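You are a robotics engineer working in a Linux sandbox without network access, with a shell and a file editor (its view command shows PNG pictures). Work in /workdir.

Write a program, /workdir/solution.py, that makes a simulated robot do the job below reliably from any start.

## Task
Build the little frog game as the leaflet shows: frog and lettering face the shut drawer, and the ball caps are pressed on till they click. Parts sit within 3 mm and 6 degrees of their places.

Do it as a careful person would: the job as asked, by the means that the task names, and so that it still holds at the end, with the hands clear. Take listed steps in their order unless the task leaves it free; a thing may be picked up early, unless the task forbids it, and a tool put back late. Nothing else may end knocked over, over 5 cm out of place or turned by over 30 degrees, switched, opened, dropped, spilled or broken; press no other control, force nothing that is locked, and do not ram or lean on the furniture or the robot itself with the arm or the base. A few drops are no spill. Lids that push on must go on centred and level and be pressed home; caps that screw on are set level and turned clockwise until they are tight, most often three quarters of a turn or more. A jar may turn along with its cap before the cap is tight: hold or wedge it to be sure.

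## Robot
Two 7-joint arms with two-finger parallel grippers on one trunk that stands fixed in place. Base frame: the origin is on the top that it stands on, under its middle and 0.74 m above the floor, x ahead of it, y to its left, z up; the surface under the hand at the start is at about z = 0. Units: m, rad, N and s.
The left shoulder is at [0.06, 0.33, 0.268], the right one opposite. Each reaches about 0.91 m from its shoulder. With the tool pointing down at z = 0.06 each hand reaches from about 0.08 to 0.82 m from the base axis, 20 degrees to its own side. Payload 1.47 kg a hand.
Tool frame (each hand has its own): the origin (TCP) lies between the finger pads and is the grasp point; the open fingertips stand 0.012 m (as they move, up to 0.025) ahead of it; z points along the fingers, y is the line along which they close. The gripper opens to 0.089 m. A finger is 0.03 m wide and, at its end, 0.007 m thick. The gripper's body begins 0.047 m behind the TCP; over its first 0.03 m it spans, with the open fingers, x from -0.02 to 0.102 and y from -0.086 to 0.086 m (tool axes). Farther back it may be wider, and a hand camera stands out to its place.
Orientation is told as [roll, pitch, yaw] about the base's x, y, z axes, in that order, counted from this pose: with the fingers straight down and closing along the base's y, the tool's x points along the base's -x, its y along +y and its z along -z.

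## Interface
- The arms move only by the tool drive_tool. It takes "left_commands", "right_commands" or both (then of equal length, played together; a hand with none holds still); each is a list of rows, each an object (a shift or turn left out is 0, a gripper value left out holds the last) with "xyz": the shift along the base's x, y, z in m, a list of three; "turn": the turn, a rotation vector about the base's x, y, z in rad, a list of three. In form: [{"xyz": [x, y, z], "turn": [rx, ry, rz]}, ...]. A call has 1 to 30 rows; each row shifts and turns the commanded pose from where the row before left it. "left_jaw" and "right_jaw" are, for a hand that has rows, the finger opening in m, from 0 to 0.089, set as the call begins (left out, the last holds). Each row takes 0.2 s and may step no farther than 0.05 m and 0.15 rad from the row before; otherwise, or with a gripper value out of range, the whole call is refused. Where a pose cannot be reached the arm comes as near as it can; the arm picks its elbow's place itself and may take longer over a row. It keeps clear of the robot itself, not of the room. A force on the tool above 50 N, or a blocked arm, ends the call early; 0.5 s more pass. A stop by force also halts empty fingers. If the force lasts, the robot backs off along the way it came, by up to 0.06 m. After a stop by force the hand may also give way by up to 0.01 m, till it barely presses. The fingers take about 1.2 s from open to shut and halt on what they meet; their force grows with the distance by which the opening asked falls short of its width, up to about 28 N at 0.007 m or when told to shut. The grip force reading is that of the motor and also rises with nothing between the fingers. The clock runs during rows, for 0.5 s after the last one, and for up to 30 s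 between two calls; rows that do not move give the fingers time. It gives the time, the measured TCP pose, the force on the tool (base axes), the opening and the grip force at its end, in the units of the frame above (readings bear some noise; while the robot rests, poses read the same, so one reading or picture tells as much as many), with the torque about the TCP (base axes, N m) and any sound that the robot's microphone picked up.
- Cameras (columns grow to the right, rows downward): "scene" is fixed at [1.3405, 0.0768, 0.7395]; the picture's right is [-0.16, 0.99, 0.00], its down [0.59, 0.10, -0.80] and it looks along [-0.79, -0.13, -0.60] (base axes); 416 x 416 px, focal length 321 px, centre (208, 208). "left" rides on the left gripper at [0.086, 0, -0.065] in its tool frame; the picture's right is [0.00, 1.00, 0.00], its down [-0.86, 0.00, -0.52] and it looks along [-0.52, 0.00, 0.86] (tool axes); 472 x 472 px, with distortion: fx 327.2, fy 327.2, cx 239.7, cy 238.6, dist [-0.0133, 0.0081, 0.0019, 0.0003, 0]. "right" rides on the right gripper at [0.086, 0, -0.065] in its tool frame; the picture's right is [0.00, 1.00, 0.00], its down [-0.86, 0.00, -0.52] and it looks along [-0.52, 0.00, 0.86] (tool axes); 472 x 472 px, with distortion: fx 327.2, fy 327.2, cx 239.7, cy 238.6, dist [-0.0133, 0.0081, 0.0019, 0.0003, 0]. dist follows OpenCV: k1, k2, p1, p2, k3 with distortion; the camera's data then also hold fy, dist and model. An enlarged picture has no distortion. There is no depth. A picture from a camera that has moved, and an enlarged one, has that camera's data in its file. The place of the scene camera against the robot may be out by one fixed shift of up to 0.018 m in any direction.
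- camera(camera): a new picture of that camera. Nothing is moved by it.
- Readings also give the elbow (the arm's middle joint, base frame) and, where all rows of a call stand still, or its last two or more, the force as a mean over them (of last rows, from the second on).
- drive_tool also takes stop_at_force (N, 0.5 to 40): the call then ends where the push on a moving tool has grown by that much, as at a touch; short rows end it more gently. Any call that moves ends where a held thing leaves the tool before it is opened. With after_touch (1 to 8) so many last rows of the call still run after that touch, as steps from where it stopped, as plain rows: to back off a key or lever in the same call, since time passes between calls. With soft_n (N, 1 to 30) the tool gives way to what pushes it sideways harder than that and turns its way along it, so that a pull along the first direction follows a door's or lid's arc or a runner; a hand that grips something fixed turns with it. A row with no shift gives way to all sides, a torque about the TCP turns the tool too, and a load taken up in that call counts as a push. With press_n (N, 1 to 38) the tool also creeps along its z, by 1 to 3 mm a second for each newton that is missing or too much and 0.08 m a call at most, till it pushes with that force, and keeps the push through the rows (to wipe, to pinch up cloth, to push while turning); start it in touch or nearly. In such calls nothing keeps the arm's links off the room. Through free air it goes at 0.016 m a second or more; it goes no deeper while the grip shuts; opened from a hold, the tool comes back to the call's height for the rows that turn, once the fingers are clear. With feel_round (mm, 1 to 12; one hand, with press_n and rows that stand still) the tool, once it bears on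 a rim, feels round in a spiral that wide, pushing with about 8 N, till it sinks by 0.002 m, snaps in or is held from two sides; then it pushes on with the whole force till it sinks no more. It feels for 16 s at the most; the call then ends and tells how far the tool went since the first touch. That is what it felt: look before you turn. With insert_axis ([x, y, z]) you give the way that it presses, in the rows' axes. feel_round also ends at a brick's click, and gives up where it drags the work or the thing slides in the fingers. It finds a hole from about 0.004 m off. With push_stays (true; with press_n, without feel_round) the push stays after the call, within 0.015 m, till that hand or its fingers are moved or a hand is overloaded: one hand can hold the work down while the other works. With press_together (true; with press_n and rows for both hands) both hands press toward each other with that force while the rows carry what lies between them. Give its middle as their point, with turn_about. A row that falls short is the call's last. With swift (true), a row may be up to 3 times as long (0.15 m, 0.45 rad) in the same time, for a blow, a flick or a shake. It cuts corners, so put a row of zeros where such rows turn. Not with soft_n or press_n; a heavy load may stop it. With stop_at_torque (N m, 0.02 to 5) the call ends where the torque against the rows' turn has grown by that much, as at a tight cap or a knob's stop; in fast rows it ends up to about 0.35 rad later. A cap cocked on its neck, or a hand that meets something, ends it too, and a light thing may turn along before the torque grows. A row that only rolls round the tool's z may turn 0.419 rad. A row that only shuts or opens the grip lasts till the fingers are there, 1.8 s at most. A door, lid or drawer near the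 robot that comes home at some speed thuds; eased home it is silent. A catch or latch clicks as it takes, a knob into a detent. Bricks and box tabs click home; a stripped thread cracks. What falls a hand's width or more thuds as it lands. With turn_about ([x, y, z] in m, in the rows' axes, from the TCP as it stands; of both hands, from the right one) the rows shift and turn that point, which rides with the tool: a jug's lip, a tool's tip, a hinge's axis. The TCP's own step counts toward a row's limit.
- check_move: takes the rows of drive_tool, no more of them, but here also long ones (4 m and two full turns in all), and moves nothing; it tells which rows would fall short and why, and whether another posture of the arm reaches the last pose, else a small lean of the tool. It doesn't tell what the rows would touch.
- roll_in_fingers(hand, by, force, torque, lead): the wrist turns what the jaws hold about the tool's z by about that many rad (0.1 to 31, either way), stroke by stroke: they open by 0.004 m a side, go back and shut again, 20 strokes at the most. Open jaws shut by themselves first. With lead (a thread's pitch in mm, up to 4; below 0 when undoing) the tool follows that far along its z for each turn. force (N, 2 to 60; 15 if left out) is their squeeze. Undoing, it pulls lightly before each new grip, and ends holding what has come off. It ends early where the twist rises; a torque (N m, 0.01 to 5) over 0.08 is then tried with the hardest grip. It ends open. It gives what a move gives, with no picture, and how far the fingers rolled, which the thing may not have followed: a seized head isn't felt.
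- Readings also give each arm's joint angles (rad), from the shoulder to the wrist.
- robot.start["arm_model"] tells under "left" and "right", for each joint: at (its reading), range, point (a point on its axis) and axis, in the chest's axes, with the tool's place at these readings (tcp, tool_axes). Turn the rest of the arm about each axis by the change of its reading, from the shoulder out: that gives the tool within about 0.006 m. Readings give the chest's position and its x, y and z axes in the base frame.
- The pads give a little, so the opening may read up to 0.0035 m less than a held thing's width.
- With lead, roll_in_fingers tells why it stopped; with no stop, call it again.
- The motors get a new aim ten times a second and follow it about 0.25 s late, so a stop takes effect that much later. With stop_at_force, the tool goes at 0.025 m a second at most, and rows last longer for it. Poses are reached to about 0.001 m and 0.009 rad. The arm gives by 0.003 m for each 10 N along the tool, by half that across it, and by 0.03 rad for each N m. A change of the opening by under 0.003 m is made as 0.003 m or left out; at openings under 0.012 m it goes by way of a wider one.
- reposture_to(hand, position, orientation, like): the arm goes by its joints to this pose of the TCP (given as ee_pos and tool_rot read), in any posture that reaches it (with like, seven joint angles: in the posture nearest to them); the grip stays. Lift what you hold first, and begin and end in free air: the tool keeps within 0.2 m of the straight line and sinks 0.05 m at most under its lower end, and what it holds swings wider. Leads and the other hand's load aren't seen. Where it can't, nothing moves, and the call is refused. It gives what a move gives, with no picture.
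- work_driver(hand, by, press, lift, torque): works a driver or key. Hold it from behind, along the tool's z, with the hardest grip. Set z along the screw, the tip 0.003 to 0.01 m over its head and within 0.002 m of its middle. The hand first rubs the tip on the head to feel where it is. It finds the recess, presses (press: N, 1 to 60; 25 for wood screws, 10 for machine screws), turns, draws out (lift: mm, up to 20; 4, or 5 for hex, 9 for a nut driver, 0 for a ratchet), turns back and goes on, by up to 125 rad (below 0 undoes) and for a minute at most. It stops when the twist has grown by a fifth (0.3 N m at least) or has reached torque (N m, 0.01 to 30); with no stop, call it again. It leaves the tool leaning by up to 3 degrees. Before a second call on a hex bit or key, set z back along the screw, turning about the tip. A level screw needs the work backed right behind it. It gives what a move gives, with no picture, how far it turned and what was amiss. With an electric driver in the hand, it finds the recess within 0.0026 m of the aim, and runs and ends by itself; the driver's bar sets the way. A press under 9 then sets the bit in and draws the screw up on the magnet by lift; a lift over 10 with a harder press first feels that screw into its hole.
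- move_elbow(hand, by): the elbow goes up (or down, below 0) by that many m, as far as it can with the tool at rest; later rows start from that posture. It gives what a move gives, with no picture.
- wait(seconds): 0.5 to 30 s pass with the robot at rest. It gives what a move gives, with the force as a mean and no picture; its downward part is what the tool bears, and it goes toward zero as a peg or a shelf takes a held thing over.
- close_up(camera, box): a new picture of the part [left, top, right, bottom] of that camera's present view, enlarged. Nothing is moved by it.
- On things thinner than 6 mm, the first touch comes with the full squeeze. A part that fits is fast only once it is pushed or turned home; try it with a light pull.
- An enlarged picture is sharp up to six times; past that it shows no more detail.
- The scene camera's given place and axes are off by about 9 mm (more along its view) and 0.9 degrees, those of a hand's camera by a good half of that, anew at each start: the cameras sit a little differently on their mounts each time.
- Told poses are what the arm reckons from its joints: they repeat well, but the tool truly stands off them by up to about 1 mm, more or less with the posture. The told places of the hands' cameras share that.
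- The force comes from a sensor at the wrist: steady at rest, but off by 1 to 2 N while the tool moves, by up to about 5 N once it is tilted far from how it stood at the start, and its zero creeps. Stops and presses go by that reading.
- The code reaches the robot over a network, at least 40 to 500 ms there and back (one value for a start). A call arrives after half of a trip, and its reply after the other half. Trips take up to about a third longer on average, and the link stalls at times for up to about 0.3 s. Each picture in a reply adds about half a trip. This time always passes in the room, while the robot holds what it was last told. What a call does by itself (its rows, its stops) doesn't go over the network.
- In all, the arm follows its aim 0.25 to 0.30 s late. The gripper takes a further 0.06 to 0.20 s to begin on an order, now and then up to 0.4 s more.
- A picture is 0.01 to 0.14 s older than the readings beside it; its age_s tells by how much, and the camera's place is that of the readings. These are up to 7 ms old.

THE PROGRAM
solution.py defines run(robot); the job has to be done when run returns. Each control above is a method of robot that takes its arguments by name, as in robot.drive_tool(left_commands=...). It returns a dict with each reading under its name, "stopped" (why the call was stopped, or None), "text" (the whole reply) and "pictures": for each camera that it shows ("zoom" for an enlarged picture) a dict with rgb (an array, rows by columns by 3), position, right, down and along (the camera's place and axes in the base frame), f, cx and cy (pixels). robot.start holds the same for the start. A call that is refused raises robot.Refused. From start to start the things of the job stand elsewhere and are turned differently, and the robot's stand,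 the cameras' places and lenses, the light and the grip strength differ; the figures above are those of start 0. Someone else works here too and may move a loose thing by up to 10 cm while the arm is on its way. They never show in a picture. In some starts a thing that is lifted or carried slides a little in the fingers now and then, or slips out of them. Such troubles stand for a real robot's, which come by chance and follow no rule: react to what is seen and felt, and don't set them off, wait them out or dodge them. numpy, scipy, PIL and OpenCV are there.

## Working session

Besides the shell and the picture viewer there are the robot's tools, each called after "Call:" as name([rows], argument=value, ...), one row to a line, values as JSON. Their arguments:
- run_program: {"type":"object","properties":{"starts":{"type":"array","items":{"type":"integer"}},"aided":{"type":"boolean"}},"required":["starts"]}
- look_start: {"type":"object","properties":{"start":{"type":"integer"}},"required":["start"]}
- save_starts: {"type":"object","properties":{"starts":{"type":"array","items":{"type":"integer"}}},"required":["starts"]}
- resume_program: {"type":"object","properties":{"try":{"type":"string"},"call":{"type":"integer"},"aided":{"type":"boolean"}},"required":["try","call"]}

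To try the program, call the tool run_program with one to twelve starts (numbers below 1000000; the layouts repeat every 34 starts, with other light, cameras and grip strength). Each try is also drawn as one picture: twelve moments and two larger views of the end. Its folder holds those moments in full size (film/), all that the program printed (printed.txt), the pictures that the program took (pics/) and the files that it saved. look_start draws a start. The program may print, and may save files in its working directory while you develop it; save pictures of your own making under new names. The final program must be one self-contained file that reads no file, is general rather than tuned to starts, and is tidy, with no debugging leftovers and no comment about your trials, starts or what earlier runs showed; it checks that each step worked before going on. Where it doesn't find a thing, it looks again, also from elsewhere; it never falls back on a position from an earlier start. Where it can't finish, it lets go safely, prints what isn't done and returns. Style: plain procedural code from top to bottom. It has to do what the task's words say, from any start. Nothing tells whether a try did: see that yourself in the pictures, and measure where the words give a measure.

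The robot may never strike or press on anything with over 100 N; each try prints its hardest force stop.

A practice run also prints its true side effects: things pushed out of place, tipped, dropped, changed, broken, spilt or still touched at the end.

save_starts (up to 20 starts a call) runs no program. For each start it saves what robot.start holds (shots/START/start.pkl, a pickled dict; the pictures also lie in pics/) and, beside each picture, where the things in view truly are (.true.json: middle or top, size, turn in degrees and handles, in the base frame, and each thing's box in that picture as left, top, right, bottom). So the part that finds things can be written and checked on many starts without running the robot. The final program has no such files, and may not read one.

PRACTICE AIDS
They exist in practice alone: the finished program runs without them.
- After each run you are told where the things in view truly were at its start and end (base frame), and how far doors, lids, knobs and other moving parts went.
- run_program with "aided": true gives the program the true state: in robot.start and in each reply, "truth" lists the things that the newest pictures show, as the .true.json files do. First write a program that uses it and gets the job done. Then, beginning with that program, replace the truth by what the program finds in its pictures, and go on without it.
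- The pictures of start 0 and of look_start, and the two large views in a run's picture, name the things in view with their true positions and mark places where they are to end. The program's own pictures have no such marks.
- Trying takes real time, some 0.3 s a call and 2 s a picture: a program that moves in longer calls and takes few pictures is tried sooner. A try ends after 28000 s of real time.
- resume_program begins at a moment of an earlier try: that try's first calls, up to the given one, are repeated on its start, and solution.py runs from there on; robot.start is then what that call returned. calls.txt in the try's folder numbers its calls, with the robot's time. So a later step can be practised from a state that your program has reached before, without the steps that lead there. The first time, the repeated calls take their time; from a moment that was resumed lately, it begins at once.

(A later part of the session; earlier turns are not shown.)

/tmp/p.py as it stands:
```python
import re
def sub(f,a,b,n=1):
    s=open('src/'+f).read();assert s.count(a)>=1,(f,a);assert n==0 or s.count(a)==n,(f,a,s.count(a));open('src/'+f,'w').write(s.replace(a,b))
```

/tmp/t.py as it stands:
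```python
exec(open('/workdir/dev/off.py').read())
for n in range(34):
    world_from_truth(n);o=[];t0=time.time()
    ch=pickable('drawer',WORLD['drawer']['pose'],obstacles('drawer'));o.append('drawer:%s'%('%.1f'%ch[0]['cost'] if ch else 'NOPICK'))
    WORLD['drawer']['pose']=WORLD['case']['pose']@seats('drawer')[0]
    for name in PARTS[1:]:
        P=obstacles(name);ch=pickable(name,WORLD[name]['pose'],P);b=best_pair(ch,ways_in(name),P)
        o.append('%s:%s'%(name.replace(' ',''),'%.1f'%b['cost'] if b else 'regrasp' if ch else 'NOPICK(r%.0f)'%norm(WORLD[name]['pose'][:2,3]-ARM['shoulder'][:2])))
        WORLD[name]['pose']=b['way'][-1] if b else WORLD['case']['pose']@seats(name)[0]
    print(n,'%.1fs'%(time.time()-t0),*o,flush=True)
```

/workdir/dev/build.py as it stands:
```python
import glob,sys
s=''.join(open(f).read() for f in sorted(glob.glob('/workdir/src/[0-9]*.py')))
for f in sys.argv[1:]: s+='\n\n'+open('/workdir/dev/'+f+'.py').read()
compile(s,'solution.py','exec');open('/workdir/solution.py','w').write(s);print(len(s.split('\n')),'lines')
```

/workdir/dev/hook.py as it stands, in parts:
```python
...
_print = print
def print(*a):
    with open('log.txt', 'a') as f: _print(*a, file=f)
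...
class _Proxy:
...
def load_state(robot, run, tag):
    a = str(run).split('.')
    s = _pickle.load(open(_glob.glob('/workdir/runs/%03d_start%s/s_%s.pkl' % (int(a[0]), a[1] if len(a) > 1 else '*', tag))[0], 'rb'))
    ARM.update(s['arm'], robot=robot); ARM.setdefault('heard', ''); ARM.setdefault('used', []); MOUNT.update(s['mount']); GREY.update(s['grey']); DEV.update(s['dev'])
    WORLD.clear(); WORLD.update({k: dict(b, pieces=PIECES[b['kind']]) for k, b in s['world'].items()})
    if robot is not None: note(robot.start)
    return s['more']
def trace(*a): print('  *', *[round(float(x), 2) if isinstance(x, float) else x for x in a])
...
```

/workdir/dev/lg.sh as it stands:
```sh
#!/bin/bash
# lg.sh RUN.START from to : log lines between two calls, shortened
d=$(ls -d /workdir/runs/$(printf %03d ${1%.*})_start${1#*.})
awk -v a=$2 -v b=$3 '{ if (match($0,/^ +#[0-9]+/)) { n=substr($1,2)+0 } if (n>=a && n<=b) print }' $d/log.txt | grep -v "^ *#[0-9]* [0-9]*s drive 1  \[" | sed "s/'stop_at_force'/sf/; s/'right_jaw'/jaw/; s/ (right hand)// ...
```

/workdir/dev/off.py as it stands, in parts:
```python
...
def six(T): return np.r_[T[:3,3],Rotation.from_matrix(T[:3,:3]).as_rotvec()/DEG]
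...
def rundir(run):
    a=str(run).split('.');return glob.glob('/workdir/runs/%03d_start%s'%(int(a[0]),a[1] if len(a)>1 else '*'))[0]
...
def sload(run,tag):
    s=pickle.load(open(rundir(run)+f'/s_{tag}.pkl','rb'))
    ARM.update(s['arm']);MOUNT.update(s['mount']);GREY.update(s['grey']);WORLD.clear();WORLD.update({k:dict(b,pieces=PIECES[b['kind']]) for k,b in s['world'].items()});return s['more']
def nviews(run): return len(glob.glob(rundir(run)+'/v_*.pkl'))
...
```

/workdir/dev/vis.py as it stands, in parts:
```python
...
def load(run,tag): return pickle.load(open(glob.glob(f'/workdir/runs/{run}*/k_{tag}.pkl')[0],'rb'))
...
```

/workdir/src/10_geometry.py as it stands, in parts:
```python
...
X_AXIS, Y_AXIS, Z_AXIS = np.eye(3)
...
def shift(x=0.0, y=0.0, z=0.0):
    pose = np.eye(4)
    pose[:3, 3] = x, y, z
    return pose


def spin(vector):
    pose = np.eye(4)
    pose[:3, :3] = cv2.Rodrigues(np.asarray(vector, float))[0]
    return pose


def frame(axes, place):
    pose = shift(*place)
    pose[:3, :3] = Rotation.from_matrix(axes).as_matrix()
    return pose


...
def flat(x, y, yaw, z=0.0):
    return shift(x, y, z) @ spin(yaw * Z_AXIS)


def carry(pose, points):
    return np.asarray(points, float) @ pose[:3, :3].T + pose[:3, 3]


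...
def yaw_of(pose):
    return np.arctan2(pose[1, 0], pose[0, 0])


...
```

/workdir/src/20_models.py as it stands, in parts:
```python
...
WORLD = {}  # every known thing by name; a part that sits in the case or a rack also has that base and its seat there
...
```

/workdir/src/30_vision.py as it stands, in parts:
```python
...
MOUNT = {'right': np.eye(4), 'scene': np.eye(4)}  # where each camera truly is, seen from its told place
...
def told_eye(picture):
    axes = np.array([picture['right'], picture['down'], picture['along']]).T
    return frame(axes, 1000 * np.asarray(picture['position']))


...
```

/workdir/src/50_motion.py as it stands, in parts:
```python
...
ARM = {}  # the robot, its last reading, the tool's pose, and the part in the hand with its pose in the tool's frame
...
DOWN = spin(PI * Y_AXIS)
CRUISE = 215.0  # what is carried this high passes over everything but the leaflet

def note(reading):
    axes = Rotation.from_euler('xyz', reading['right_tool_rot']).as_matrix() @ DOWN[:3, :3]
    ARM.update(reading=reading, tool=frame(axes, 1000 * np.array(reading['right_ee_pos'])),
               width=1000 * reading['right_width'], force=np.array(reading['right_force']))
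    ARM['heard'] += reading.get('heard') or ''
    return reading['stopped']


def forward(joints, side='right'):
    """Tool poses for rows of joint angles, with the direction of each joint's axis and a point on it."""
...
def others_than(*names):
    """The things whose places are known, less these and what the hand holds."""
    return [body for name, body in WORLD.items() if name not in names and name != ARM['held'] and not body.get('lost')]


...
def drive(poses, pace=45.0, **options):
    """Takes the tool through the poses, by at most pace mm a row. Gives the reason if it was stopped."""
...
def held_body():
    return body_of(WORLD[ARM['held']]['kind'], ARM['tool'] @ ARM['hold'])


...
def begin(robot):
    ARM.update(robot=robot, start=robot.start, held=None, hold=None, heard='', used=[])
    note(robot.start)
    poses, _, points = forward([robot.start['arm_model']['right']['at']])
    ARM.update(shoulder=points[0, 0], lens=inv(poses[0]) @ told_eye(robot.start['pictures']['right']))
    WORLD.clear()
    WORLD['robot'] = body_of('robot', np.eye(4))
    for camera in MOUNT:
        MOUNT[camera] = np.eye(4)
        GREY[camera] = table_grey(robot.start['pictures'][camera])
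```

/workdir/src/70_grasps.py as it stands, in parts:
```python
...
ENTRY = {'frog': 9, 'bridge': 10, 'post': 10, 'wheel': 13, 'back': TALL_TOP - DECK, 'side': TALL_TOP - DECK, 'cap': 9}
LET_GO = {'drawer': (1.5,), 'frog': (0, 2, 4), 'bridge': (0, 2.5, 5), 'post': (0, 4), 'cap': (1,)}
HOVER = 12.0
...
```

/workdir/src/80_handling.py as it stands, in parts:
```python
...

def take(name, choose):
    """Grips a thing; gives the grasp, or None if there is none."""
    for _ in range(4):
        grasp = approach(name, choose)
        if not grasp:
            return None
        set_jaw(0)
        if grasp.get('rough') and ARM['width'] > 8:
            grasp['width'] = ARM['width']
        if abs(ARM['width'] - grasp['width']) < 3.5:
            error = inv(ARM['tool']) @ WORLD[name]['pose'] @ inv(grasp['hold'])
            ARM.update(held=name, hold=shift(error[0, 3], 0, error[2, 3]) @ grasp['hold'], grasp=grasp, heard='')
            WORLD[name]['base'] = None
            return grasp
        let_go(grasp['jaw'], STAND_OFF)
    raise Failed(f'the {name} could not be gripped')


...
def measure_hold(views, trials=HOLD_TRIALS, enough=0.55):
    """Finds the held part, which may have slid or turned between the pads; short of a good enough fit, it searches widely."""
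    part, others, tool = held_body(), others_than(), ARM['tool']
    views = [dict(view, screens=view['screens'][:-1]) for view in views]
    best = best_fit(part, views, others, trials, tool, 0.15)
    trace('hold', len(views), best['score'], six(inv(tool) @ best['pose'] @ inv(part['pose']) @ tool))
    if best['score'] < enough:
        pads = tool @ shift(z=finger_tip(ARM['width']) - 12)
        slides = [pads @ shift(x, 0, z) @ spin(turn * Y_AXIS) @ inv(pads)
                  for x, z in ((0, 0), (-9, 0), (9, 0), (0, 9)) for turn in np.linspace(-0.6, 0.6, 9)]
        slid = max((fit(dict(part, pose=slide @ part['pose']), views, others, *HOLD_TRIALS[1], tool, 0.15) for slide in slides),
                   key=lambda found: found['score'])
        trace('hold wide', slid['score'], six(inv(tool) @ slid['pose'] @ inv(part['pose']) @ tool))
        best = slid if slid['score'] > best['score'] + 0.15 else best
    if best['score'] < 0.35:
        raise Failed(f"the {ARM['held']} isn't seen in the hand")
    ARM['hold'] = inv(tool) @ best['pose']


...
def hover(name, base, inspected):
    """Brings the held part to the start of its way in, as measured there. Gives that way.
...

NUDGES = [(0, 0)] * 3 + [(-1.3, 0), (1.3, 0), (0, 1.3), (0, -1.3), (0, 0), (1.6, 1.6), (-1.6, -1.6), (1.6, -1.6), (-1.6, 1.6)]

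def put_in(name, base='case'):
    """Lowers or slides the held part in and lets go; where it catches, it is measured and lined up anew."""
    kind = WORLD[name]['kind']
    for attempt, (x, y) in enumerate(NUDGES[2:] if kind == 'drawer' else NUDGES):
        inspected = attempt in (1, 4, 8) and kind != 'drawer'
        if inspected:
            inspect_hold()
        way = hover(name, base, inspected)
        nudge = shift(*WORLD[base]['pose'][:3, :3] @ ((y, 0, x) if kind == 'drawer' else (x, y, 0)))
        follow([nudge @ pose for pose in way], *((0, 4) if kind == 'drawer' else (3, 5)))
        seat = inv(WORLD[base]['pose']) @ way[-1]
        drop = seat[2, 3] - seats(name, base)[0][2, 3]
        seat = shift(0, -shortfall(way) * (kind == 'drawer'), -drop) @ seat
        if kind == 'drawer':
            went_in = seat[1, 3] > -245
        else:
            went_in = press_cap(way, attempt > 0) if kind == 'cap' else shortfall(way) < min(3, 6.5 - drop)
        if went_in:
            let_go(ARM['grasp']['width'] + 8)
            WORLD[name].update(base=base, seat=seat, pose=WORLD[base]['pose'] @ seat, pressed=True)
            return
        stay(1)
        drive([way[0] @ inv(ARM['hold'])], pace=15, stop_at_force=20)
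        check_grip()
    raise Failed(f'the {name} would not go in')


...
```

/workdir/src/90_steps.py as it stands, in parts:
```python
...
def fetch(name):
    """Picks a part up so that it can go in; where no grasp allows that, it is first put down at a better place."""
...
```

```bash
cd /workdir; dev/lg.sh 34.13 243 256; cat > /tmp/r8.py <<'E'
exec(open('dev/off.py').read())
import re
for run in ('34.13','34.18','34.21'):
    L=open(rundir(run)+'/log.txt').read().split('\n');last=None;out=[]
    for l in L:
        m=re.search(r'\[ *(-?[\d.]+) +(-?[\d.]+) +(-?[\d.]+) *\] F',l)
        if m: last=np.array([float(x) for x in m.groups()])
        m=re.search(r'view (\d+) right',l)
        if m and last is not None:
            d=pickle.load(open(rundir(run)+'/v_%03d.pkl'%int(m.group(1)),'rb'));out.append((d['tool'][:3,3]-last)@d['tool'][:3,:3])
    out=np.array(out);print(run,np.median(out,0),out.std(0))
    print(np.round(out[30:45].T,1))
E
python /tmp/r8.py; for s in 13 14 16 17 18 19 20 21; do echo "== $s"; awk '/=== STATE [a-z]+[12]? call/ {p=$3} /\* follow/ {gsub(/[\[\]]/," "); printf "%s:(%s,%s,%s) ", p, $3,$4,$5}' runs/034_start$s/log.txt; echo; done
```

```text
 #243 view 67 right
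 #244 view 68 scene
 * hold 2 0.91 [0.1 0. 0.4 -0.2 0.1 -0.1]
 #245 599s drive 12 [346.9 -206.1 281.7] F [1.1 0.6 0.4] w 6.0 j [-0.1 1.4] 
 #246 601s drive 1 {sf: 10} [346.4 -206.5 245. ] F [0.6 0.6 -0.2] w 6.0 j [-0.1 1.4] 
 #247 view 69 right
 * refit case right 0.84 62 [0. -0.1 0. 0. -0. -0. ]
 #248 view 70 scene
 * refit case scene 0.89 58 [0.3 -0.4 -0. 0. 0. -0. ]
 * hold 2 0.94 [-0.2 -0.1 -0. -0. 0.2 0. ]
 #249 604s drive 30 {sf: 5} [345. -204.4 231.5] F [0.4 0.6 0.1] w 6.0 j [-0.1 1.4] stopped in row 8: FORCE
 * follow [2.8 -0.9 108.8 -0.2 0. -0.1]
 #251 606s drive 1 {sf: 20} [346.4 -207. 245.7] F [0.4 0.3 -0.1] w 6.0 j [-0.1 1.4] 
 #252 view 71 right
 * refit case right 0.85 57 [-0.2 0.1 0. 0. -0. 0. ]
 #253 view 72 scene
 * refit case scene 0.92 58 [0.4 -0.5 -0. 0. 0. -0. ]
 * hold 2 0.94 [-0.2 -0. 0. -0. -0. -0. ]
 #254 609s drive 30 {sf: 5} [346. -205.5 231.6] F [0.6 0.7 0.7] w 6.0 j [-0.1 1.4] stopped in row 9: FORCE
 * follow [1.6 -1.3 108.9 -0.3 -0.2 0.1]
 #256 611s drive 1 {sf: 20} [345.8 -206.6 244.9] F [0.1 0.6 0.1] w 6.0 j [-0.1 1.4] 
34.13 [ 1.35  0.91 -0.02] [0.9  0.86 0.43]
[[ 1.1  0.9  2.4  2.4  1.1  0.9 -0.3 -0.4  0.8  0.9  0.6 -0.5  1.1  1.2  2.6]
 [ 2.5  2.7  0.8  0.7  2.3  2.5  1.3  1.  -0.1  0.1 -0.1  1.1  2.6  2.4  1.1]
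 [ 0.1 -0.2 -0.2  0.3 -0.2  0.6 -0.1 -0.3 -0.2 -1.1 -1.1 -0.4  0.3  0.2 -0.2]]
34.18 [-0.77 -0.95 -0.14] [0.64 0.58 0.3 ]
[[-1.3 -1.5 -1.7 -0.2 -0.3  0.1 -1.6 -1.6 -0.7 -0.8 -0.1  0.  -0.2 -1.4 -1.5]
 [-1.4 -0.5 -0.9 -1.5 -1.5 -1.1 -1.  -0.7 -1.  -0.8  0.3  0.  -1.3 -1.2 -1.4]
 [-0.5 -0.2 -0.1 -0.1  0.2 -0.3  0.   0.1 -0.4 -0.4 -0.2 -0.9 -0.4 -0.2 -0.2]]
34.21 [-1.   -0.78  0.07] [0.61 0.8  0.37]
[[-1.4 -1.  -0.4 -2.  -1.5 -1.6 -1.5 -2.3  0.  -0.5 -0.2 -2.1 -1.  -0.9 -1. ]
 [-2.  -1.6  0.1 -0.3 -0.3 -0.6 -0.7 -0.8 -1.1  0.3  0.  -0.5 -1.6 -1.6  0.2]
 [ 0.   0.3 -0.2  0.1  0.4 -0.2  0.2  0.5 -0.2  0.2  0.6 -0.   0.3  0.7  0.5]]
== 13
drawer:(1.1,1.9,0.6) drawer:(0.2,2.6,0.1) frog:(-1.2,-0.8,0.4) bridge1:(-0.9,2.5,-0.5) bridge2:(-1.2,2.6,-0.9) post1:(1.,2.6,-1.5) post2:(0.9,-0.1,-0.7) wheel:(1.9,-0.1,0.5) back:(-1.6,1.7,0.6) side1:(2.8,-0.1,31.6) side1:(2.8,-0.9,108.8) side1:(1.6,-1.3,108.9) side1:(2.9,-0.9,32.7) side1:(2.8,-1.1,108.5) side1:(3.4,-1.6,108.1) side1:(2.9,-1.6,108.4) side1:(2.3,-1.2,108.9) side1:(2.8,-1.3,108.7) side1:(2.8,-0.9,33.3) side1:(2.,-0.9,108.) side1:(2.4,-0.7,1.1) side2:(1.2,-1.4,107.9) side2:(2.8,-0.7,0.3) cap1:(1.5,-1.1,0.1) cap2:(1.6,-1.6,13.2) cap2:(2.1,-0.9,13.) cap2:(1.9,-0.5,-0.6) 
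== 14
drawer:(2.,-93.2,-0.3) drawer:(3.8,-0.9,0.) frog:(0.5,-1.7,0.3) bridge1:(-0.6,-0.,-0.5) bridge2:(-1.4,-0.5,-0.9) post1:(-1.9,1.9,-0.8) post2:(-1.8,1.1,-0.3) wheel:(-1.5,-0.7,0.6) back:(1.2,0.2,0.2) side1:(-1.5,-1.,0.) side2:(-1.,-1.3,2.1) cap1:(-0.3,1.9,-1.6) cap2:(0.5,-1.9,0.7) 
== 16
drawer:(-1.2,-0.5,1.) drawer:(0.1,-2.1,1.1) drawer:(0.1,-1.4,1.5) drawer:(0.3,-139.,0.5) drawer:(0.8,-1.7,-1.) frog:(-1.7,0.6,0.5) bridge1:(-1.5,-1.3,-0.5) bridge2:(1.2,1.,-0.7) post1:(-1.9,0.2,-0.7) post2:(-0.2,0.9,-0.3) wheel:(0.3,-0.5,0.3) back:(-1.,-1.7,1.7) side1:(-0.1,1.7,0.7) side2:(0.6,1.5,0.8) cap1:(-0.,-0.7,6.7) cap2:(-0.5,1.7,-0.2) 
== 17
drawer:(0.7,-139.7,-0.5) drawer:(2.1,-4.9,0.3) frog:(1.7,-0.9,0.6) bridge1:(-0.,-1.3,-0.9) bridge2:(-0.8,-0.,-0.7) post1:(-1.6,0.9,-0.9) post2:(-1.7,0.9,-0.7) wheel:(1.1,-0.,0.2) back:(0.9,0.,0.1) side1:(-0.7,-1.2,-0.) side2:(-0.7,-1.1,0.7) cap1:(-2.,1.3,7.2) cap1:(-0.4,1.2,0.5) cap2:(1.,0.2,-1.3) 
== 18
drawer:(1.3,-0.6,-0.7) drawer:(1.7,-1.4,-1.) drawer:(2.,-0.2,-1.6) drawer:(0.4,0.1,-1.2) drawer:(-0.9,-0.9,0.4) frog:(-0.1,0.,0.7) bridge1:(0.4,-1.8,-0.4) bridge2:(0.9,0.5,-0.9) post1:(-0.3,-1.7,-1.2) post2:(-0.3,0.9,-1.) wheel:(-0.5,1.9,0.4) back:(0.3,-0.6,-0.7) side1:(-1.,1.2,33.3) side1:(-2.1,0.7,33.) side1:(-1.4,0.9,31.6) side1:(-1.1,-0.2,0.6) side2:(-1.9,0.4,1.) cap1:(0.4,1.5,0.6) cap2:(-0.6,-0.8,11.7) cap2:(-2.2,0.,-0.7) 
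== 19
drawer:(-0.1,-1.3,0.2) drawer:(-1.3,-2.2,-1.8) drawer:(-2.,1.6,0.4) frog:(0.5,-0.5,0.6) bridge1:(0.5,0.6,-1.) bridge2:(0.6,-2.3,-1.) post1:(-1.3,-2.,-0.4) post2:(-0.9,0.8,8.2) post2:(-1.5,-2.3,-1.1) wheel:(-0.4,-0.5,0.5) back:(-0.4,-1.7,-0.4) side1:(-0.9,-0.3,0.6) side2:(-1.9,-0.5,0.4) cap1:(-1.4,1.8,-0.4) 
== 20
drawer:(-0.5,-2.3,0.5) drawer:(0.5,-2.3,-0.1) drawer:(-1.,-0.9,0.8) drawer:(-0.4,-1.4,0.4) drawer:(0.3,-2.,-0.) drawer:(0.5,-1.7,0.1) drawer:(3.9,-0.8,0.2) frog:(0.7,-0.8,0.5) bridge1:(0.9,1.7,-0.9) bridge2:(0.2,2.,-0.8) post1:(-0.7,-0.4,-0.5) post2:(-0.5,1.6,-1.) wheel:(-0.1,1.4,0.5) back:(-0.8,-1.5,0.1) side1:(0.,1.3,0.8) side2:(-1.3,-0.7,0.8) cap1:(-0.,2.4,-1.4) cap2:(-0.2,1.6,-0.6) 
== 21
drawer:(-0.7,-1.3,0.2) drawer:(-4.,-1.3,-0.2) frog:(-1.5,-1.5,0.5) bridge1:(1.7,0.3,-0.5) bridge2:(1.7,-0.3,-0.3) post1:(-1.8,-1.3,-1.1) post2:(-1.8,-1.2,-1.2) wheel:(-1.6,0.4,0.6) back:(-1.7,-0.6,0.4) side1:(0.2,0.7,0.3) side2:(-1.1,1.2,0.6) cap1:(0.5,0.9,0.8) cap2:(-0.2,-0.5,0.6) 
```

```bash
cd /workdir; cat > /tmp/r9.py <<'E'
exec(open('dev/off.py').read())
import re
for run in ('34.13','34.14','34.16','34.17','34.18','34.19','34.20','34.21'):
    sload(run,'drawer')
    L=open(rundir(run)+'/log.txt').read().split('\n');last=None;A=[];B=[]
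    for l in L:
        m=re.search(r'\[ *(-?[\d.]+) +(-?[\d.]+) +(-?[\d.]+) *\] F',l)
        if m: last=np.array([float(x) for x in m.groups()])
        m=re.search(r'view (\d+) right',l)
        if m and last is not None:
            d=pickle.load(open(rundir(run)+'/v_%03d.pkl'%int(m.group(1)),'rb'));A.append(np.c_[d['tool'][:3,:3],np.eye(3)]);B.append(d['tool'][:3,3]-last)
    A=np.vstack(A);B=np.concatenate(B);x=np.linalg.lstsq(A,B,rcond=None)[0]
    st=ARM['start']
    print(run,'tool',x[:3],'base',x[3:],'res',(A@x-B).reshape(-1,3).std(0),'lens',ARM['lens'][:3,3],'tcp-ee',forward([st['arm_model']['right']['at']])[0][0][:3,3]-1000*np.array(st['right_ee_pos']), 'chest',1000*np.array(st['chest position']),'mount',six(MOUNT['right']))
print(st['arm_model']['right']['tcp'],st['right_ee_pos'],st['chest axes'])
E
python /tmp/r9.py
```

```text
34.13 tool [1.01 1.05 0.02] base [ 0.94 -0.93  0.07] res [0.15 0.19 0.25] lens [ 85.43  -1.07 -64.57] tcp-ee [-0.1  0.1  0.1] chest [  0.   0. 268.] mount [-5.32  1.81 -1.93 -0.01 -0.2   0.21]
34.14 tool [ 0.81 -0.9  -0.15] base [0.68 1.06 0.01] res [0.23 0.25 0.34] lens [ 85.43   0.85 -64.67] tcp-ee [-0.3 -0.1  0.4] chest [ -0.2  -0.  268. ] mount [-0.47  2.47  0.93  0.47  0.31  0.53]
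34.16 tool [ 0.73 -0.93 -0.2 ] base [0.66 0.91 0.09] res [0.19 0.2  0.27] lens [ 85.54   0.93 -64.55] tcp-ee [-0.1 -0.  -0.3] chest [ -0.1  -0.1 268. ] mount [ 2.98 -6.06  5.22  0.22  0.26 -0.54]
34.17 tool [ 0.42 -0.58  0.02] base [0.51 1.18 0.23] res [0.21 0.24 0.31] lens [ 85.95   0.65 -64.74] tcp-ee [0.1 0.3 0. ] chest [  0.1   0.2 267.9] mount [-1.94  6.5  11.55  0.16  0.12  0.15]
34.18 tool [-0.66 -0.51 -0.11] base [-0.74  0.53  0.02] res [0.17 0.19 0.22] lens [ 87.03   0.49 -64.49] tcp-ee [ 0.1 -0.1  0.2] chest [  0.   -0.1 268.1] mount [ 4.33  0.77  7.59  0.   -0.18 -0.31]
34.19 tool [-0.55 -0.88  0.05] base [-0.67  1.09  0.08] res [0.17 0.19 0.22] lens [ 86.92   0.93 -64.61] tcp-ee [0.  0.  0.1] chest [  0.    0.1 268.1] mount [-0.14  2.12 -7.96 -0.18  0.05  0.5 ]
34.20 tool [ 0.54 -1.02 -0.1 ] base [ 0.23  1.04 -0.01] res [0.16 0.17 0.21] lens [ 85.71   0.99 -64.68] tcp-ee [-0.5 -0.1 -0.1] chest [ -0.2  -0.1 268. ] mount [-2.84  0.23  6.72 -0.12 -0.1   0.02]
34.21 tool [-0.77 -0.75  0.14] base [-0.89  0.5   0.07] res [0.22 0.19 0.3 ] lens [ 87.11   0.86 -64.78] tcp-ee [-0.1  0.1  0. ] chest [ -0.1   0.  268. ] mount [ 4.97  2.9  -3.63 -0.25  0.31 -0.15]
[0.3638, -0.2861, 0.1036] [0.3638, -0.2862, 0.3716] [[1.0, 0.0, 0.0], [0.0, 1.0, 0.0], [0.0, 0.0, 1.0]]
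```

```bash
cd /workdir; cat > /tmp/e4.py <<'E'
exec(open('/tmp/p.py').read())
sub('50_motion.py','''tool=frame(axes, 1000 * np.array(reading['right_ee_pos'])),''','''tool=frame(axes, 1000 * np.array(reading['right_ee_pos']) + ARM['offset']),''')
sub('50_motion.py','''    ARM.update(robot=robot, start=robot.start, held=None, hold=None, heard='', used=[])
    note(robot.start)
    poses, _, points = forward([robot.start['arm_model']['right']['at']])
    ARM.update(shoulder=points[0, 0], lens=inv(poses[0]) @ told_eye(robot.start['pictures']['right']))
''','''    ARM.update(robot=robot, start=robot.start, held=None, hold=None, heard='', used=[])
    poses, _, points = forward([robot.start['arm_model']['right']['at']])
    eye = told_eye(robot.start['pictures']['right'])
    lens = frame((inv(poses[0]) @ eye)[:3, :3], LENS_PLACE)
    ARM.update(shoulder=points[0, 0], lens=lens, offset=(eye @ inv(lens) - poses[0])[:3, 3])
    note(robot.start)
''')
sub('50_motion.py','''CRUISE = 215.0''','''LENS_PLACE = (86.3, 0, -64.7)  # of the hand's camera, in the tool's frame; the tool's readings have a steady offset from it
CRUISE = 215.0''')
s=open('dev/hook.py').read()
s=s.replace("    if robot is not None: note(robot.start)\n","""    if 'offset' not in ARM:
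        lens = frame(ARM['lens'][:3, :3], LENS_PLACE); ARM.update(lens=lens, offset=(told_eye(ARM['start']['pictures']['right']) @ inv(lens) - forward([ARM['start']['arm_model']['right']['at']])[0][0])[:3, 3])
    if robot is not None: note(robot.start)
""")
open('dev/hook.py','w').write(s)
E
python /tmp/e4.py; python dev/views.py 34.13 2 700m 67-70; grep -n "STATE side1" runs/034_start13/log.txt; cat dev/t.py
```

```text
314:=== STATE side1 call 216
def run(robot):
    load_state(_Proxy(robot),'27.11','frog')
    def show(): print(np.round(ARM['reading']['right_joint angles'],2).tolist(), ARM['reading']['right_elbow'], 'nominal', postures([ARM['tool']])[2][0][3], ARM['reading']['text'][:100].replace('\n',' '))
    show()
    for k in range(4):
        try: note(ARM['robot'].move_elbow(hand='right', by=0.3))
        except robot.Refused as e: print('refused', e)
        show()
```

View /tmp/a.png

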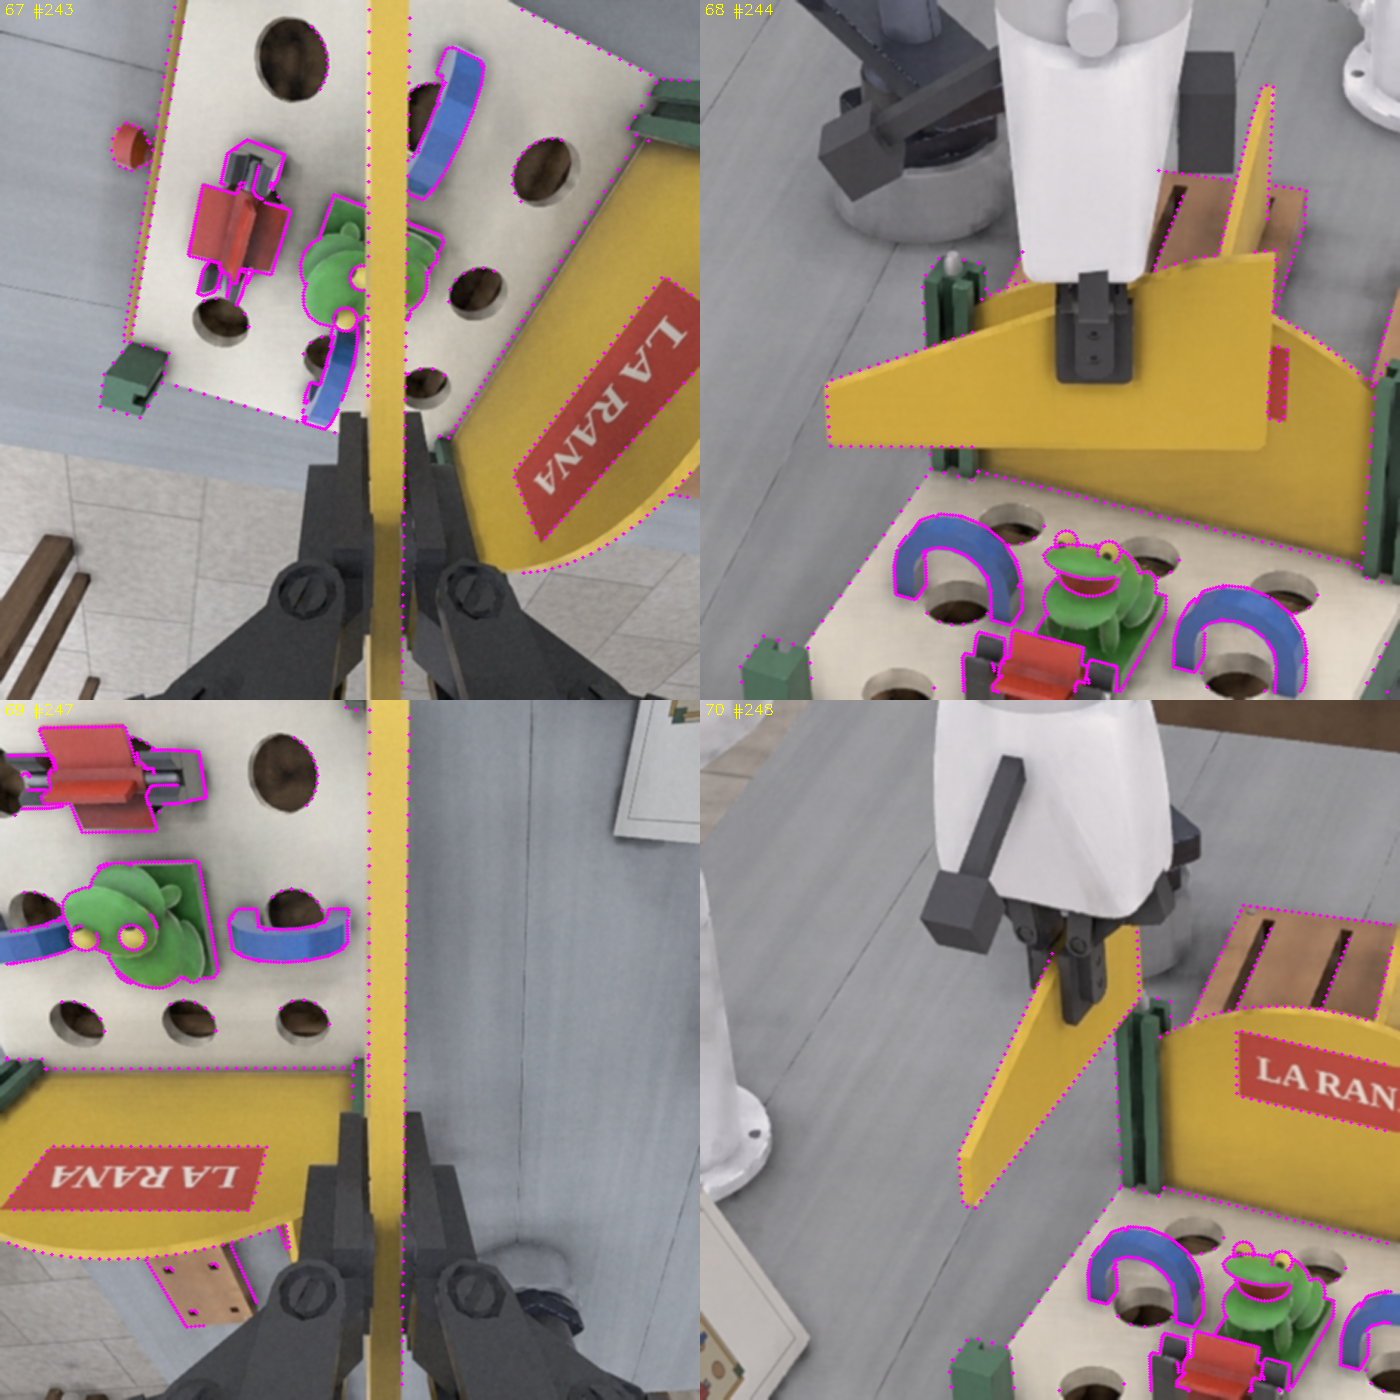

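```bash
cd /workdir; cat > /tmp/e5.py <<'E'
exec(open('/tmp/p.py').read())
sub('80_handling.py','''    part, others, tool = held_body(), others_than(), ARM['tool']
''','''    ARM['hold'] = flat_in_pads(ARM['hold'], ARM['grasp'])
    part, others, tool = held_body(), others_than(), ARM['tool']
''')
sub('80_handling.py','''            error = inv(ARM['tool']) @ WORLD[name]['pose'] @ inv(grasp['hold'])
            ARM.update(held=name, hold=shift(error[0, 3], 0, error[2, 3]) @ grasp['hold'], grasp=grasp, heard='')
''','''            ARM.update(held=name, hold=flat_in_pads(inv(ARM['tool']) @ WORLD[name]['pose'], grasp), grasp=grasp, heard='')
''')
sub('80_handling.py','''def take(name, choose):''','''def flat_in_pads(hold, grasp):
    """The nearest hold that the pads allow: they leave a part free only to slide and turn in their plane."""
    slide = hold @ inv(grasp['hold'])
    return shift(slide[0, 3], 0, slide[2, 3]) @ spin(np.arctan2(slide[0, 2], slide[0, 0]) * Y_AXIS) @ grasp['hold']


def take(name, choose):''')
E
python /tmp/e5.py; cat > dev/t.py <<'E'
def run(robot):
    n=int(open('/workdir/dev/t_arg').read().split()[0])
    load_state(_Proxy(robot),'34.%d'%n,'side1')
    name='side 1'
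    fetch(name)
    way=hover(name,'case',False)
    R=WORLD['case']['pose'][:3,:3]
    def trial(x,y,force,level,**kw):
        nud=shift(*R@(x,y,0));top=nud@shift(z=level)@way[-1]
        drive([shift(z=6)@top@inv(ARM['hold'])],10,stop_at_force=5)
        drive([shift(z=-9)@top@inv(ARM['hold'])],2.5,stop_at_force=force)
        r=six(inv(top)@held_body()['pose']);f=ARM['force']@R
        drive([shift(z=6)@top@inv(ARM['hold'])],10)
        return r,f
    for force in (5,10):
        for x,y in [(k,0) for k in (0,-1,1,-2,2,-3,3)]+[(0,k) for k in (-1.5,1.5,-3,3)]:
            r,f=trial(x,y,force,110)
            _print('top',force,x,y,r,f)
        way=hover(name,'case',False)
        _print('hold',six(ARM['hold']@inv(ARM['grasp']['hold'])))
E
echo 13 > dev/t_arg; python dev/build.py hook t
```

```text
2085 lines
```

Call:
resume_program(try="034_start13", call=216)

```text
start 13: the program ran to its end; ended at 668 s after 94 calls; force stops 0; side effects: rana side0 is still touched; picture: runs/035_start13/film.png
truly, at the start (base frame, m): game case middle [0.443, -0.154, 0.089], turned 37.0 degrees; back board middle [0.138, 0.004, 0.07], turned 135.0 degrees; side board middle [0.173, 0.039, 0.053], turned 135.0 degrees; side board middle [0.209, 0.074, 0.053], turned 135.0 degrees; frog middle [0.506, -0.416, 0.033], turned 46.0 degrees; mill post middle [0.368, 0.092, 0.03], turned 135.0 degrees; bridge middle [0.283, 0.177, 0.033], turned -135.0 degrees; mill post middle [0.332, 0.127, 0.03], turned 135.0 degrees; bridge middle [0.23, 0.23, 0.033], turned -135.0 degrees; mill wheel middle [0.726, -0.542, 0.015], turned -146.0 degrees; score drawer middle [0.686, -0.272, 0.019], turned 135.0 degrees; ball cap middle [0.762, -0.434, 0.013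], turned 96.0 degrees; ball cap middle [0.634, -0.501, 0.013], turned 52.0 degrees; leaflet middle [0.321, -0.552, 0.133], turned 129.0 degrees
truly, at the end (base frame, m): game case middle [0.443, -0.154, 0.089], turned 37.0 degrees; back board middle [0.384, -0.074, 0.124], turned 37.0 degrees; side board middle [0.357, -0.22, 0.229], turned 127.0 degrees; side board middle [0.209, 0.074, 0.053], turned 135.0 degrees; frog middle [0.445, -0.156, 0.091], turned 37.0 degrees; mill post middle [0.462, -0.221, 0.072], turned 37.0 degrees; bridge middle [0.387, -0.194, 0.075], turned 36.0 degrees; mill post middle [0.503, -0.19, 0.072], turned -143.0 degrees; bridge middle [0.496, -0.112, 0.075], turned 37.0 degrees; mill wheel middle [0.483, -0.205, 0.088], turned -143.0 degrees; score drawer middle [0.461, -0.177, 0.027], turned 37.0 degrees; ball cap middle [0.762, -0.434, 0.013], turned 96.0 degrees; ball cap middle [0.634, -0.501, 0.013], turned 52.0 degrees; leaflet middle [0.321, -0.552, 0.133], turned 129.0 degrees
top 5 0 0 [-0.1  0.1 -9.1  0.1  0.  -0. ] [ 0.6  0.1 -0. ]
top 5 -1 0 [-0.3 -0.3 -9.6  0.  -0.   0.4] [1.4 0.4 0.2]
top 5 1 0 [ 0.   0.3 -8.5 -0.2 -0.2  0.2] [-1.3 -0.   0.7]
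top 5 -2 0 [ 0.2 -0.2 -8.5 -0.2 -0.2 -0.3] [3.6 0.1 1.1]
top 5 2 0 [-0.2 -0.5  0.4  0.1 -0.1  0.1] [0.3 0.  0.9]
top 5 -3 0 [-1.2 -1.4 -8.8 -0.4  0.2 -0.2] [3.4 0.5 1.3]
top 5 3 0 [-0.2 -1.1 -0.1 -0.2 -0.1  0.2] [0.3 0.3 0.9]
top 5 0 -1.5 [ 0.5 -0.5 -9.7 -0.1 -0.1  0.1] [ 0.4  0.2 -0.2]
top 5 0 1.5 [ 0.  -1.  -2.9 -0.1 -0.2  0.1] [ 0.6 -0.6  0.1]
top 5 0 -3 [  0.    0.4 -10.    0.   -0.4   0.1] [0.7 0.2 0.2]
top 5 0 3 [-0.9 -0.7 -1.3  0.3  0.3  0.1] [ 0.7 -1.2  0.5]
hold [ 0.4 -0.  -0.4 -0.1 -0.7  0.1]
top 10 0 0 [ 0.1  0.6 -9.9  0.1  0.2  0.1] [ 0.7 -0.   0.1]
top 10 -1 0 [ 0.4  0.5 -9.4  0.3 -0.2  0.1] [ 0.6  0.1 -0.2]
top 10 1 0 [-0.1 -0.6 -2.5  0.  -0.1 -0.3] [0.6 0.3 0.1]
top 10 -2 0 [-0.4 -0.  -7.1 -0.1 -0.3 -0.3] [ 0.3 -3.   4.1]
top 10 2 0 [-0.2  0.8 -6.8  0.1 -0.2  0.2] [-2.8 -2.5  7.2]
top 10 -3 0 [-0.1 -0.8 -5.9 -0.1 -0.9  0.2] [-1.4 -0.7  5.9]
top 10 3 0 [ 0.2 -1.  -6.2 -0.2 -0.6  0.2] [-1.9 -0.8  6.3]
top 10 0 -1.5 [ 0.1 -0.3 -9.2 -0.1 -0.1 -0. ] [ 0.5 -0.5 -0.2]
top 10 0 1.5 [-1.1 -0.7 -2.9 -0.3 -0.2 -0. ] [ 0.8 -1.8  0.8]
top 10 0 -3 [ 0.2 -0.4 -8.7 -0.2  0.3 -0.2] [ 0.5 -0.3 -0.1]
top 10 0 3 [-1.6 -1.6 -2.9 -0.3 -0.3 -0.2] [ 0.8 -1.5  0.3]
hold [ 1.4  0.1 -1.3 -0.2 -6.5 -0. ]
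```

```bash
cd /workdir; cat > /tmp/r10.py <<'E'
exec(open('dev/off.py').read())
import collections
acc=collections.defaultdict(list);acc2=collections.defaultdict(list)
for run in ('34.13','34.14','34.16','34.17','34.18','34.19','34.20','34.21'):
    n=nviews(run)
    d=pickle.load(open(rundir(run)+'/v_%03d.pkl'%n,'rb'))
    for k,b in d['world'].items():
        if b.get('base')=='case': acc[k].append(b['seat'][:3,3])
    for m in range(n,n-6,-1):
        d=pickle.load(open(rundir(run)+'/v_%03d.pkl'%m,'rb'))
        if d['truth'] and len(d['truth'])>12:
            c=[t for t in d['truth'] if t['name']=='game case'][0]
            for t in d['truth']:
                p=carry(inv(flat(1000*c['centre'][0],1000*c['centre'][1],yaw_of(d['world']['case']['pose']))),1000*np.array(t['centre']))
                if abs(p).max()<200: acc2[t['name'],int(np.sign(p[0]))*(abs(p[0])>9)].append(p)
            break
for k,v in acc.items(): print(k,len(v),np.mean(v,0),np.std(v,0))
for k,v in sorted(acc2.items()): print(k,len(v),np.mean(v,0),np.std(v,0))
E
python /tmp/r10.py
```

```text
drawer 8 [   0.62 -110.16    8.9 ] [0.59 0.26 0.22]
back 8 [-0.02 99.01 58.07] [0.59 0.49 0.14]
side 1 8 [-109.11   -0.02   58.01] [0.43 0.1  0.03]
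side 2 8 [109.23  -0.16  58.11] [0.38 0.43 0.3 ]
post 1 8 [-25.9  -64.26  57.9 ] [0.39 0.49 0.1 ]
post 2 8 [ 26.26 -63.99  57.94] [0.29 0.53 0.06]
bridge 1 8 [-67.57   2.12  58.  ] [0.63 0.46 0.06]
bridge 2 8 [68.06  2.11 57.98] [0.77 0.31 0.01]
frog 8 [ 0.33  2.3  58.02] [0.33 0.56 0.27]
cap 1 8 [-110.11  100.19  167.95] [0.25 0.34 0.09]
wheel 8 [  0.59 -63.9   87.46] [0.54 0.7  0.15]
cap 2 7 [110.03 100.13 167.99] [0.2  0.25 0.05]
('back board', np.int64(0)) 8 [  0.45  99.3  124.  ] [0.73 0.35 0.  ]
('ball cap', np.int64(-1)) 8 [-109.79  100.11  186.  ] [0.48 0.42 0.  ]
('ball cap', np.int64(1)) 8 [118.22  64.7  164.38] [21.85 93.23 57.21]
('bridge', np.int64(-1)) 8 [-67.94   2.03  75.  ] [0.59 0.26 0.  ]
('bridge', np.int64(1)) 8 [68.17  2.19 75.  ] [0.58 0.27 0.  ]
('frog', np.int64(0)) 8 [ 0.15 -0.9  91.  ] [0.63 0.53 0.  ]
('game case', np.int64(0)) 8 [ 0. -0. 89.] [0. 0. 0.]
('mill post', np.int64(-1)) 8 [-25.63 -64.16  72.  ] [0.37 0.55 0.  ]
('mill post', np.int64(1)) 8 [ 26.27 -64.17  72.  ] [0.5  0.34 0.  ]
('mill wheel', np.int64(0)) 8 [  0.59 -64.17  88.  ] [0.36 0.52 0.  ]
('score drawer', np.int64(0)) 8 [  0.78 -28.54  27.  ] [0.77 0.45 0.  ]
('side board', np.int64(-1)) 8 [-108.78   -0.3   107.  ] [0.6  0.44 0.  ]
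('side board', np.int64(1)) 8 [109.45  -0.42 107.  ] [0.61 0.35 0.  ]
```

```bash
cd /workdir; for s in 14 16 17 20 21; do echo "== $s"; awk '/grasp drawer/ {p=1} /=== STATE frog/ {p=0} p' runs/034_start$s/log.txt | grep -E "grasp|hold|follow|refit case|'stop_at_force': 4|shut" | sed "s/'stop_at_force'/sf/; s/(right hand): the force on the tool.*//; s/  */ /g" | cut -c1-150; done
```

```text
== 14
 * grasp drawer 0.55 [ 34. 30. 35.6 127.3 127.3 -0. ] 19
 * refit case scene 0.93 345 [-0. 0. 0.3 -0. 0.1 -0. ]
 * hold 2 0.83 [-0.3 0.9 0.1 -0.5 0.3 -0.4]
 #110 305s drive 30 {sf: 4} [ 330.1 -197.9 46.9] F [-0.4 -0.5 0.1] w 4.8 j [-0. -0.2] stopped in row 27 
 * follow [ 2. -93.2 -0.3 0.4 -0.3 0.2]
 * refit case scene 0.92 345 [-0.1 0. 0.2 -0. 0.1 -0. ]
 * hold 2 0.82 [-5.4 0.1 9.3 -0.2 2.6 -0. ]
 * refit case scene 0.93 345 [-0. 0. 0.3 -0. 0.1 -0. ]
 * hold 2 0.83 [-0. 0. 0.1 -0. -0. 0. ]
 #119 322s drive 30 {sf: 4} [ 347.1 -186.1 55.3] F [ 0. -0.2 -1.9] w 4.8 j [ 0. -0.2] 
 #120 328s drive 25 {sf: 4} [ 397.2 -148.6 54.8] F [-0.1 -0.3 -2.1] w 4.8 j [ 0. -0.2] 
 * follow [ 3.8 -0.9 0. 0.2 -0.1 0.3]
 * grasp drawer 0.0 [ 0. -27. 36. 127.3 127.3 -0. ] 36
 * refit case right 0.0 0 [ 0. 0. 0. 0. 0. -0.]
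 * shut [ 0.2 3.2 -0.6 0.1 -0.2 -0.1]
 * refit case right 0.95 108 [-0.1 0.5 0.3 -0. 0. 0. ]
== 16
 * grasp drawer 0.22 [ 34. 30. 35.6 127.3 127.3 -0. ] 19
 * refit case scene 0.91 311 [-0.1 0. 0.1 0. 0. 0. ]
 * hold 2 0.84 [-0.4 0.3 1. -0.9 -2.8 -0. ]
 * refit case scene 0.9 311 [-0.1 0. 0.1 0. 0. 0. ]
 * hold 2 0.88 [ 0.3 0.1 -0.1 -0. -0.1 0.1]
 #129 395s drive 30 {sf: 4} [ 616.1 -310.7 47.4] F [ 0.3 0.1 -2.2] w 4.7 j [ 0.1 -2.4] stopped in row 8 
 * follow [ 0.3 -139. 0.5 0.1 -0. 0. ]
 * refit case scene 0.91 311 [-0.5 0.7 0.1 0. 0. -0.3]
 * hold 2 0.85 [-0.5 0.2 0.3 0.1 -0.1 0. ]
 #136 407s drive 30 {sf: 4} [ 572.4 -270.8 45.2] F [-0.1 -0.7 -2.3] w 5.1 j [ 0.1 -2.3] 
 #137 414s drive 30 {sf: 4} [ 518.7 -220.1 45.6] F [ 0.2 0. -2.2] w 4.7 j [ 0.2 -2.1] 
 #138 416s drive 2 {sf: 4} [ 515.2 -216.9 44.8] F [ 0.1 0. -2.1] w 4.7 j [ 0.2 -2.1] 
 * follow [ 0.8 -1.7 -1. -0.1 -0. -0.3]
 * grasp drawer -0.0 [ 0. -27. 36. 127.3 127.3 -0. ] 36
 * refit case right 0.0 0 [0. 0. 0. 0. 0. 0.]
 * shut [ 0.7 5.4 0.1 -0.1 -0.1 -0.2]
 * refit case right 0.96 119 [-0.9 1.4 0.1 -0. 0. -0.1]
== 17
 * grasp drawer 0.55 [-34. 30. 35.6 127.3 127.3 -0. ] 19
 * refit case scene 0.91 350 [-0.2 -0.1 0.2 -0.1 0.1 0. ]
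 * hold 2 0.78 [-0.6 0.1 0. 0.2 0.2 -0.1]
 #148 441s drive 30 {sf: 4} [ 216.7 -129.3 47.1] F [ 0.5 -0.7 -1.5] w 5.0 j [0.3 0.1] stopped in row 8 
 * follow [ 0.7 -139.7 -0.5 0.4 0.2 -0.1]
 * refit case scene 0.89 350 [-0.3 0.3 0.2 -0. 0.1 -0.1]
 * hold 2 0.78 [-0.9 -0.1 0.3 0.3 0.5 0.1]
 #154 454s drive 30 {sf: 4} [266.5 -95.5 46.7] F [-0.5 -0.3 -1.7] w 5.0 j [0.4 0.2] 
 #155 460s drive 30 {sf: 4} [326.5 -53. 46.8] F [-0.4 -0.6 -1.9] w 5.0 j [0.3 0.2] 
 #156 462s drive 1 {sf: 4} [328.4 -52. 46.5] F [-0.1 -0.5 -1.9] w 5.0 j [0.3 0.2] 
 * follow [ 2.1 -4.9 0.3 0.4 -0.1 -0.2]
 * grasp drawer 0.0 [ 0. -27. 36. 127.3 127.3 -0. ] 36
 * refit case right 0.0 0 [0. 0. 0. 0. 0. 0.]
 * shut [-0.2 4.1 -0.2 0.1 0.2 -0.1]
 * refit case right 0.87 50 [-0.3 1.2 -0.2 0. 0. 0. ]
== 20
 * grasp drawer 0.22 [ 34. 30. 35.6 127.3 127.3 -0. ] 19
 * refit case scene 0.9 318 [ 0.1 -0. 0.2 0. 0.1 -0.1]
 * hold 2 0.84 [-0. 0.8 0.2 -0.4 0.1 -0.3]
 #177 451s drive 30 {sf: 4} [ 635. -260.7 46.1] F [-0.3 0.1 -1.8] w 4.8 j [ 0.2 -1.8] 
 #178 457s drive 30 {sf: 4} [ 604.9 -192. 45.8] F [-1.7 -1.1 -1.8] w 4.8 j [ 0.3 -1.6] 
 #179 458s drive 1 {sf: 4} [ 604. -189.7 46.4] F [-1.5 -0.4 -1.6] w 5.3 j [ 0.3 -1.6] 
 * follow [ 3.9 -0.8 0.2 -0.2 -0.2 0.4]
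 * grasp drawer -0.0 [ 0. -27. 36. 127.3 127.3 -0. ] 36
 * refit case right 0.0 0 [0. 0. 0. 0. 0. 0.]
 * shut [-0.9 3.2 -0.5 -0. 0.2 0.2]
 * refit case right 0.95 106 [0.2 0.1 0. 0. 0. 0.1]
== 21
 * grasp drawer 0.22 [ -34. 30. 35.6 127.3 -127.3 0. ] 19
 * refit case scene 0.91 286 [-0. 0.1 0. 0. -0. 0. ]
 * hold 2 0.94 [-0.1 0.3 0.1 -0.2 -0.3 -0. ]
 #66 200s drive 30 {sf: 4} [537.2 42.4 46.6] F [ 0.3 0.1 -2. ] w 4.8 j [ 0.2 -0.1] 
 #67 207s drive 30 {sf: 4} [486.6 -11.5 46.7] F [ 0.2 0.6 -1.9] w 4.8 j [ 0.2 -0.1] 
 #68 208s drive 1 {sf: 4} [484.3 -13.3 46.5] F [-0.1 0.4 -1.9] w 4.8 j [ 0.2 -0.1] 
 * follow [-4. -1.3 -0.2 0. -0. -0.1]
 * grasp drawer -0.0 [ -0. -27. 36. 127.3 -127.3 0. ] 36
 * refit case right 0.92 120 [ 0.1 0.2 -0.1 0. 0. -0.3]
 * shut [ 0.7 3.3 0.2 -0. 0.3 0.2]
 * refit case right 0.76 169 [-0.1 -0.3 -0. 0. 0. 0.1]
```

```bash
cd /workdir; cat > /tmp/e6.py <<'E'
exec(open('/tmp/p.py').read())
sub('80_handling.py','''NUDGES = [(0, 0)] * 3 + [(-1.3, 0), (1.3, 0), (0, 1.3), (0, -1.3), (0, 0), (1.6, 1.6), (-1.6, -1.6), (1.6, -1.6), (-1.6, 1.6)]''',
'''NUDGES = [(0, 0), (0, 0), (-1.5, 0), (1.5, 0), (0, -1.5), (0, 1.5), (0, 0), (-1.8, -1.8), (1.8, 1.8), (-1.8, 1.8), (1.8, -1.8)]''')
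sub('80_handling.py','''NUDGES[2:] if kind == 'drawer' else NUDGES):
        inspected = attempt in (1, 4, 8) and''','''NUDGES[1:] if kind == 'drawer' else NUDGES):
        inspected = attempt in (1, 6) and''')
sub('70_grasps.py',"""'drawer': (1.5,)""","""'drawer': (1.1,)""")
E
python /tmp/e6.py; cp -r src backup/src_v2b; python dev/build.py hook full
```

```text
2079 lines
```

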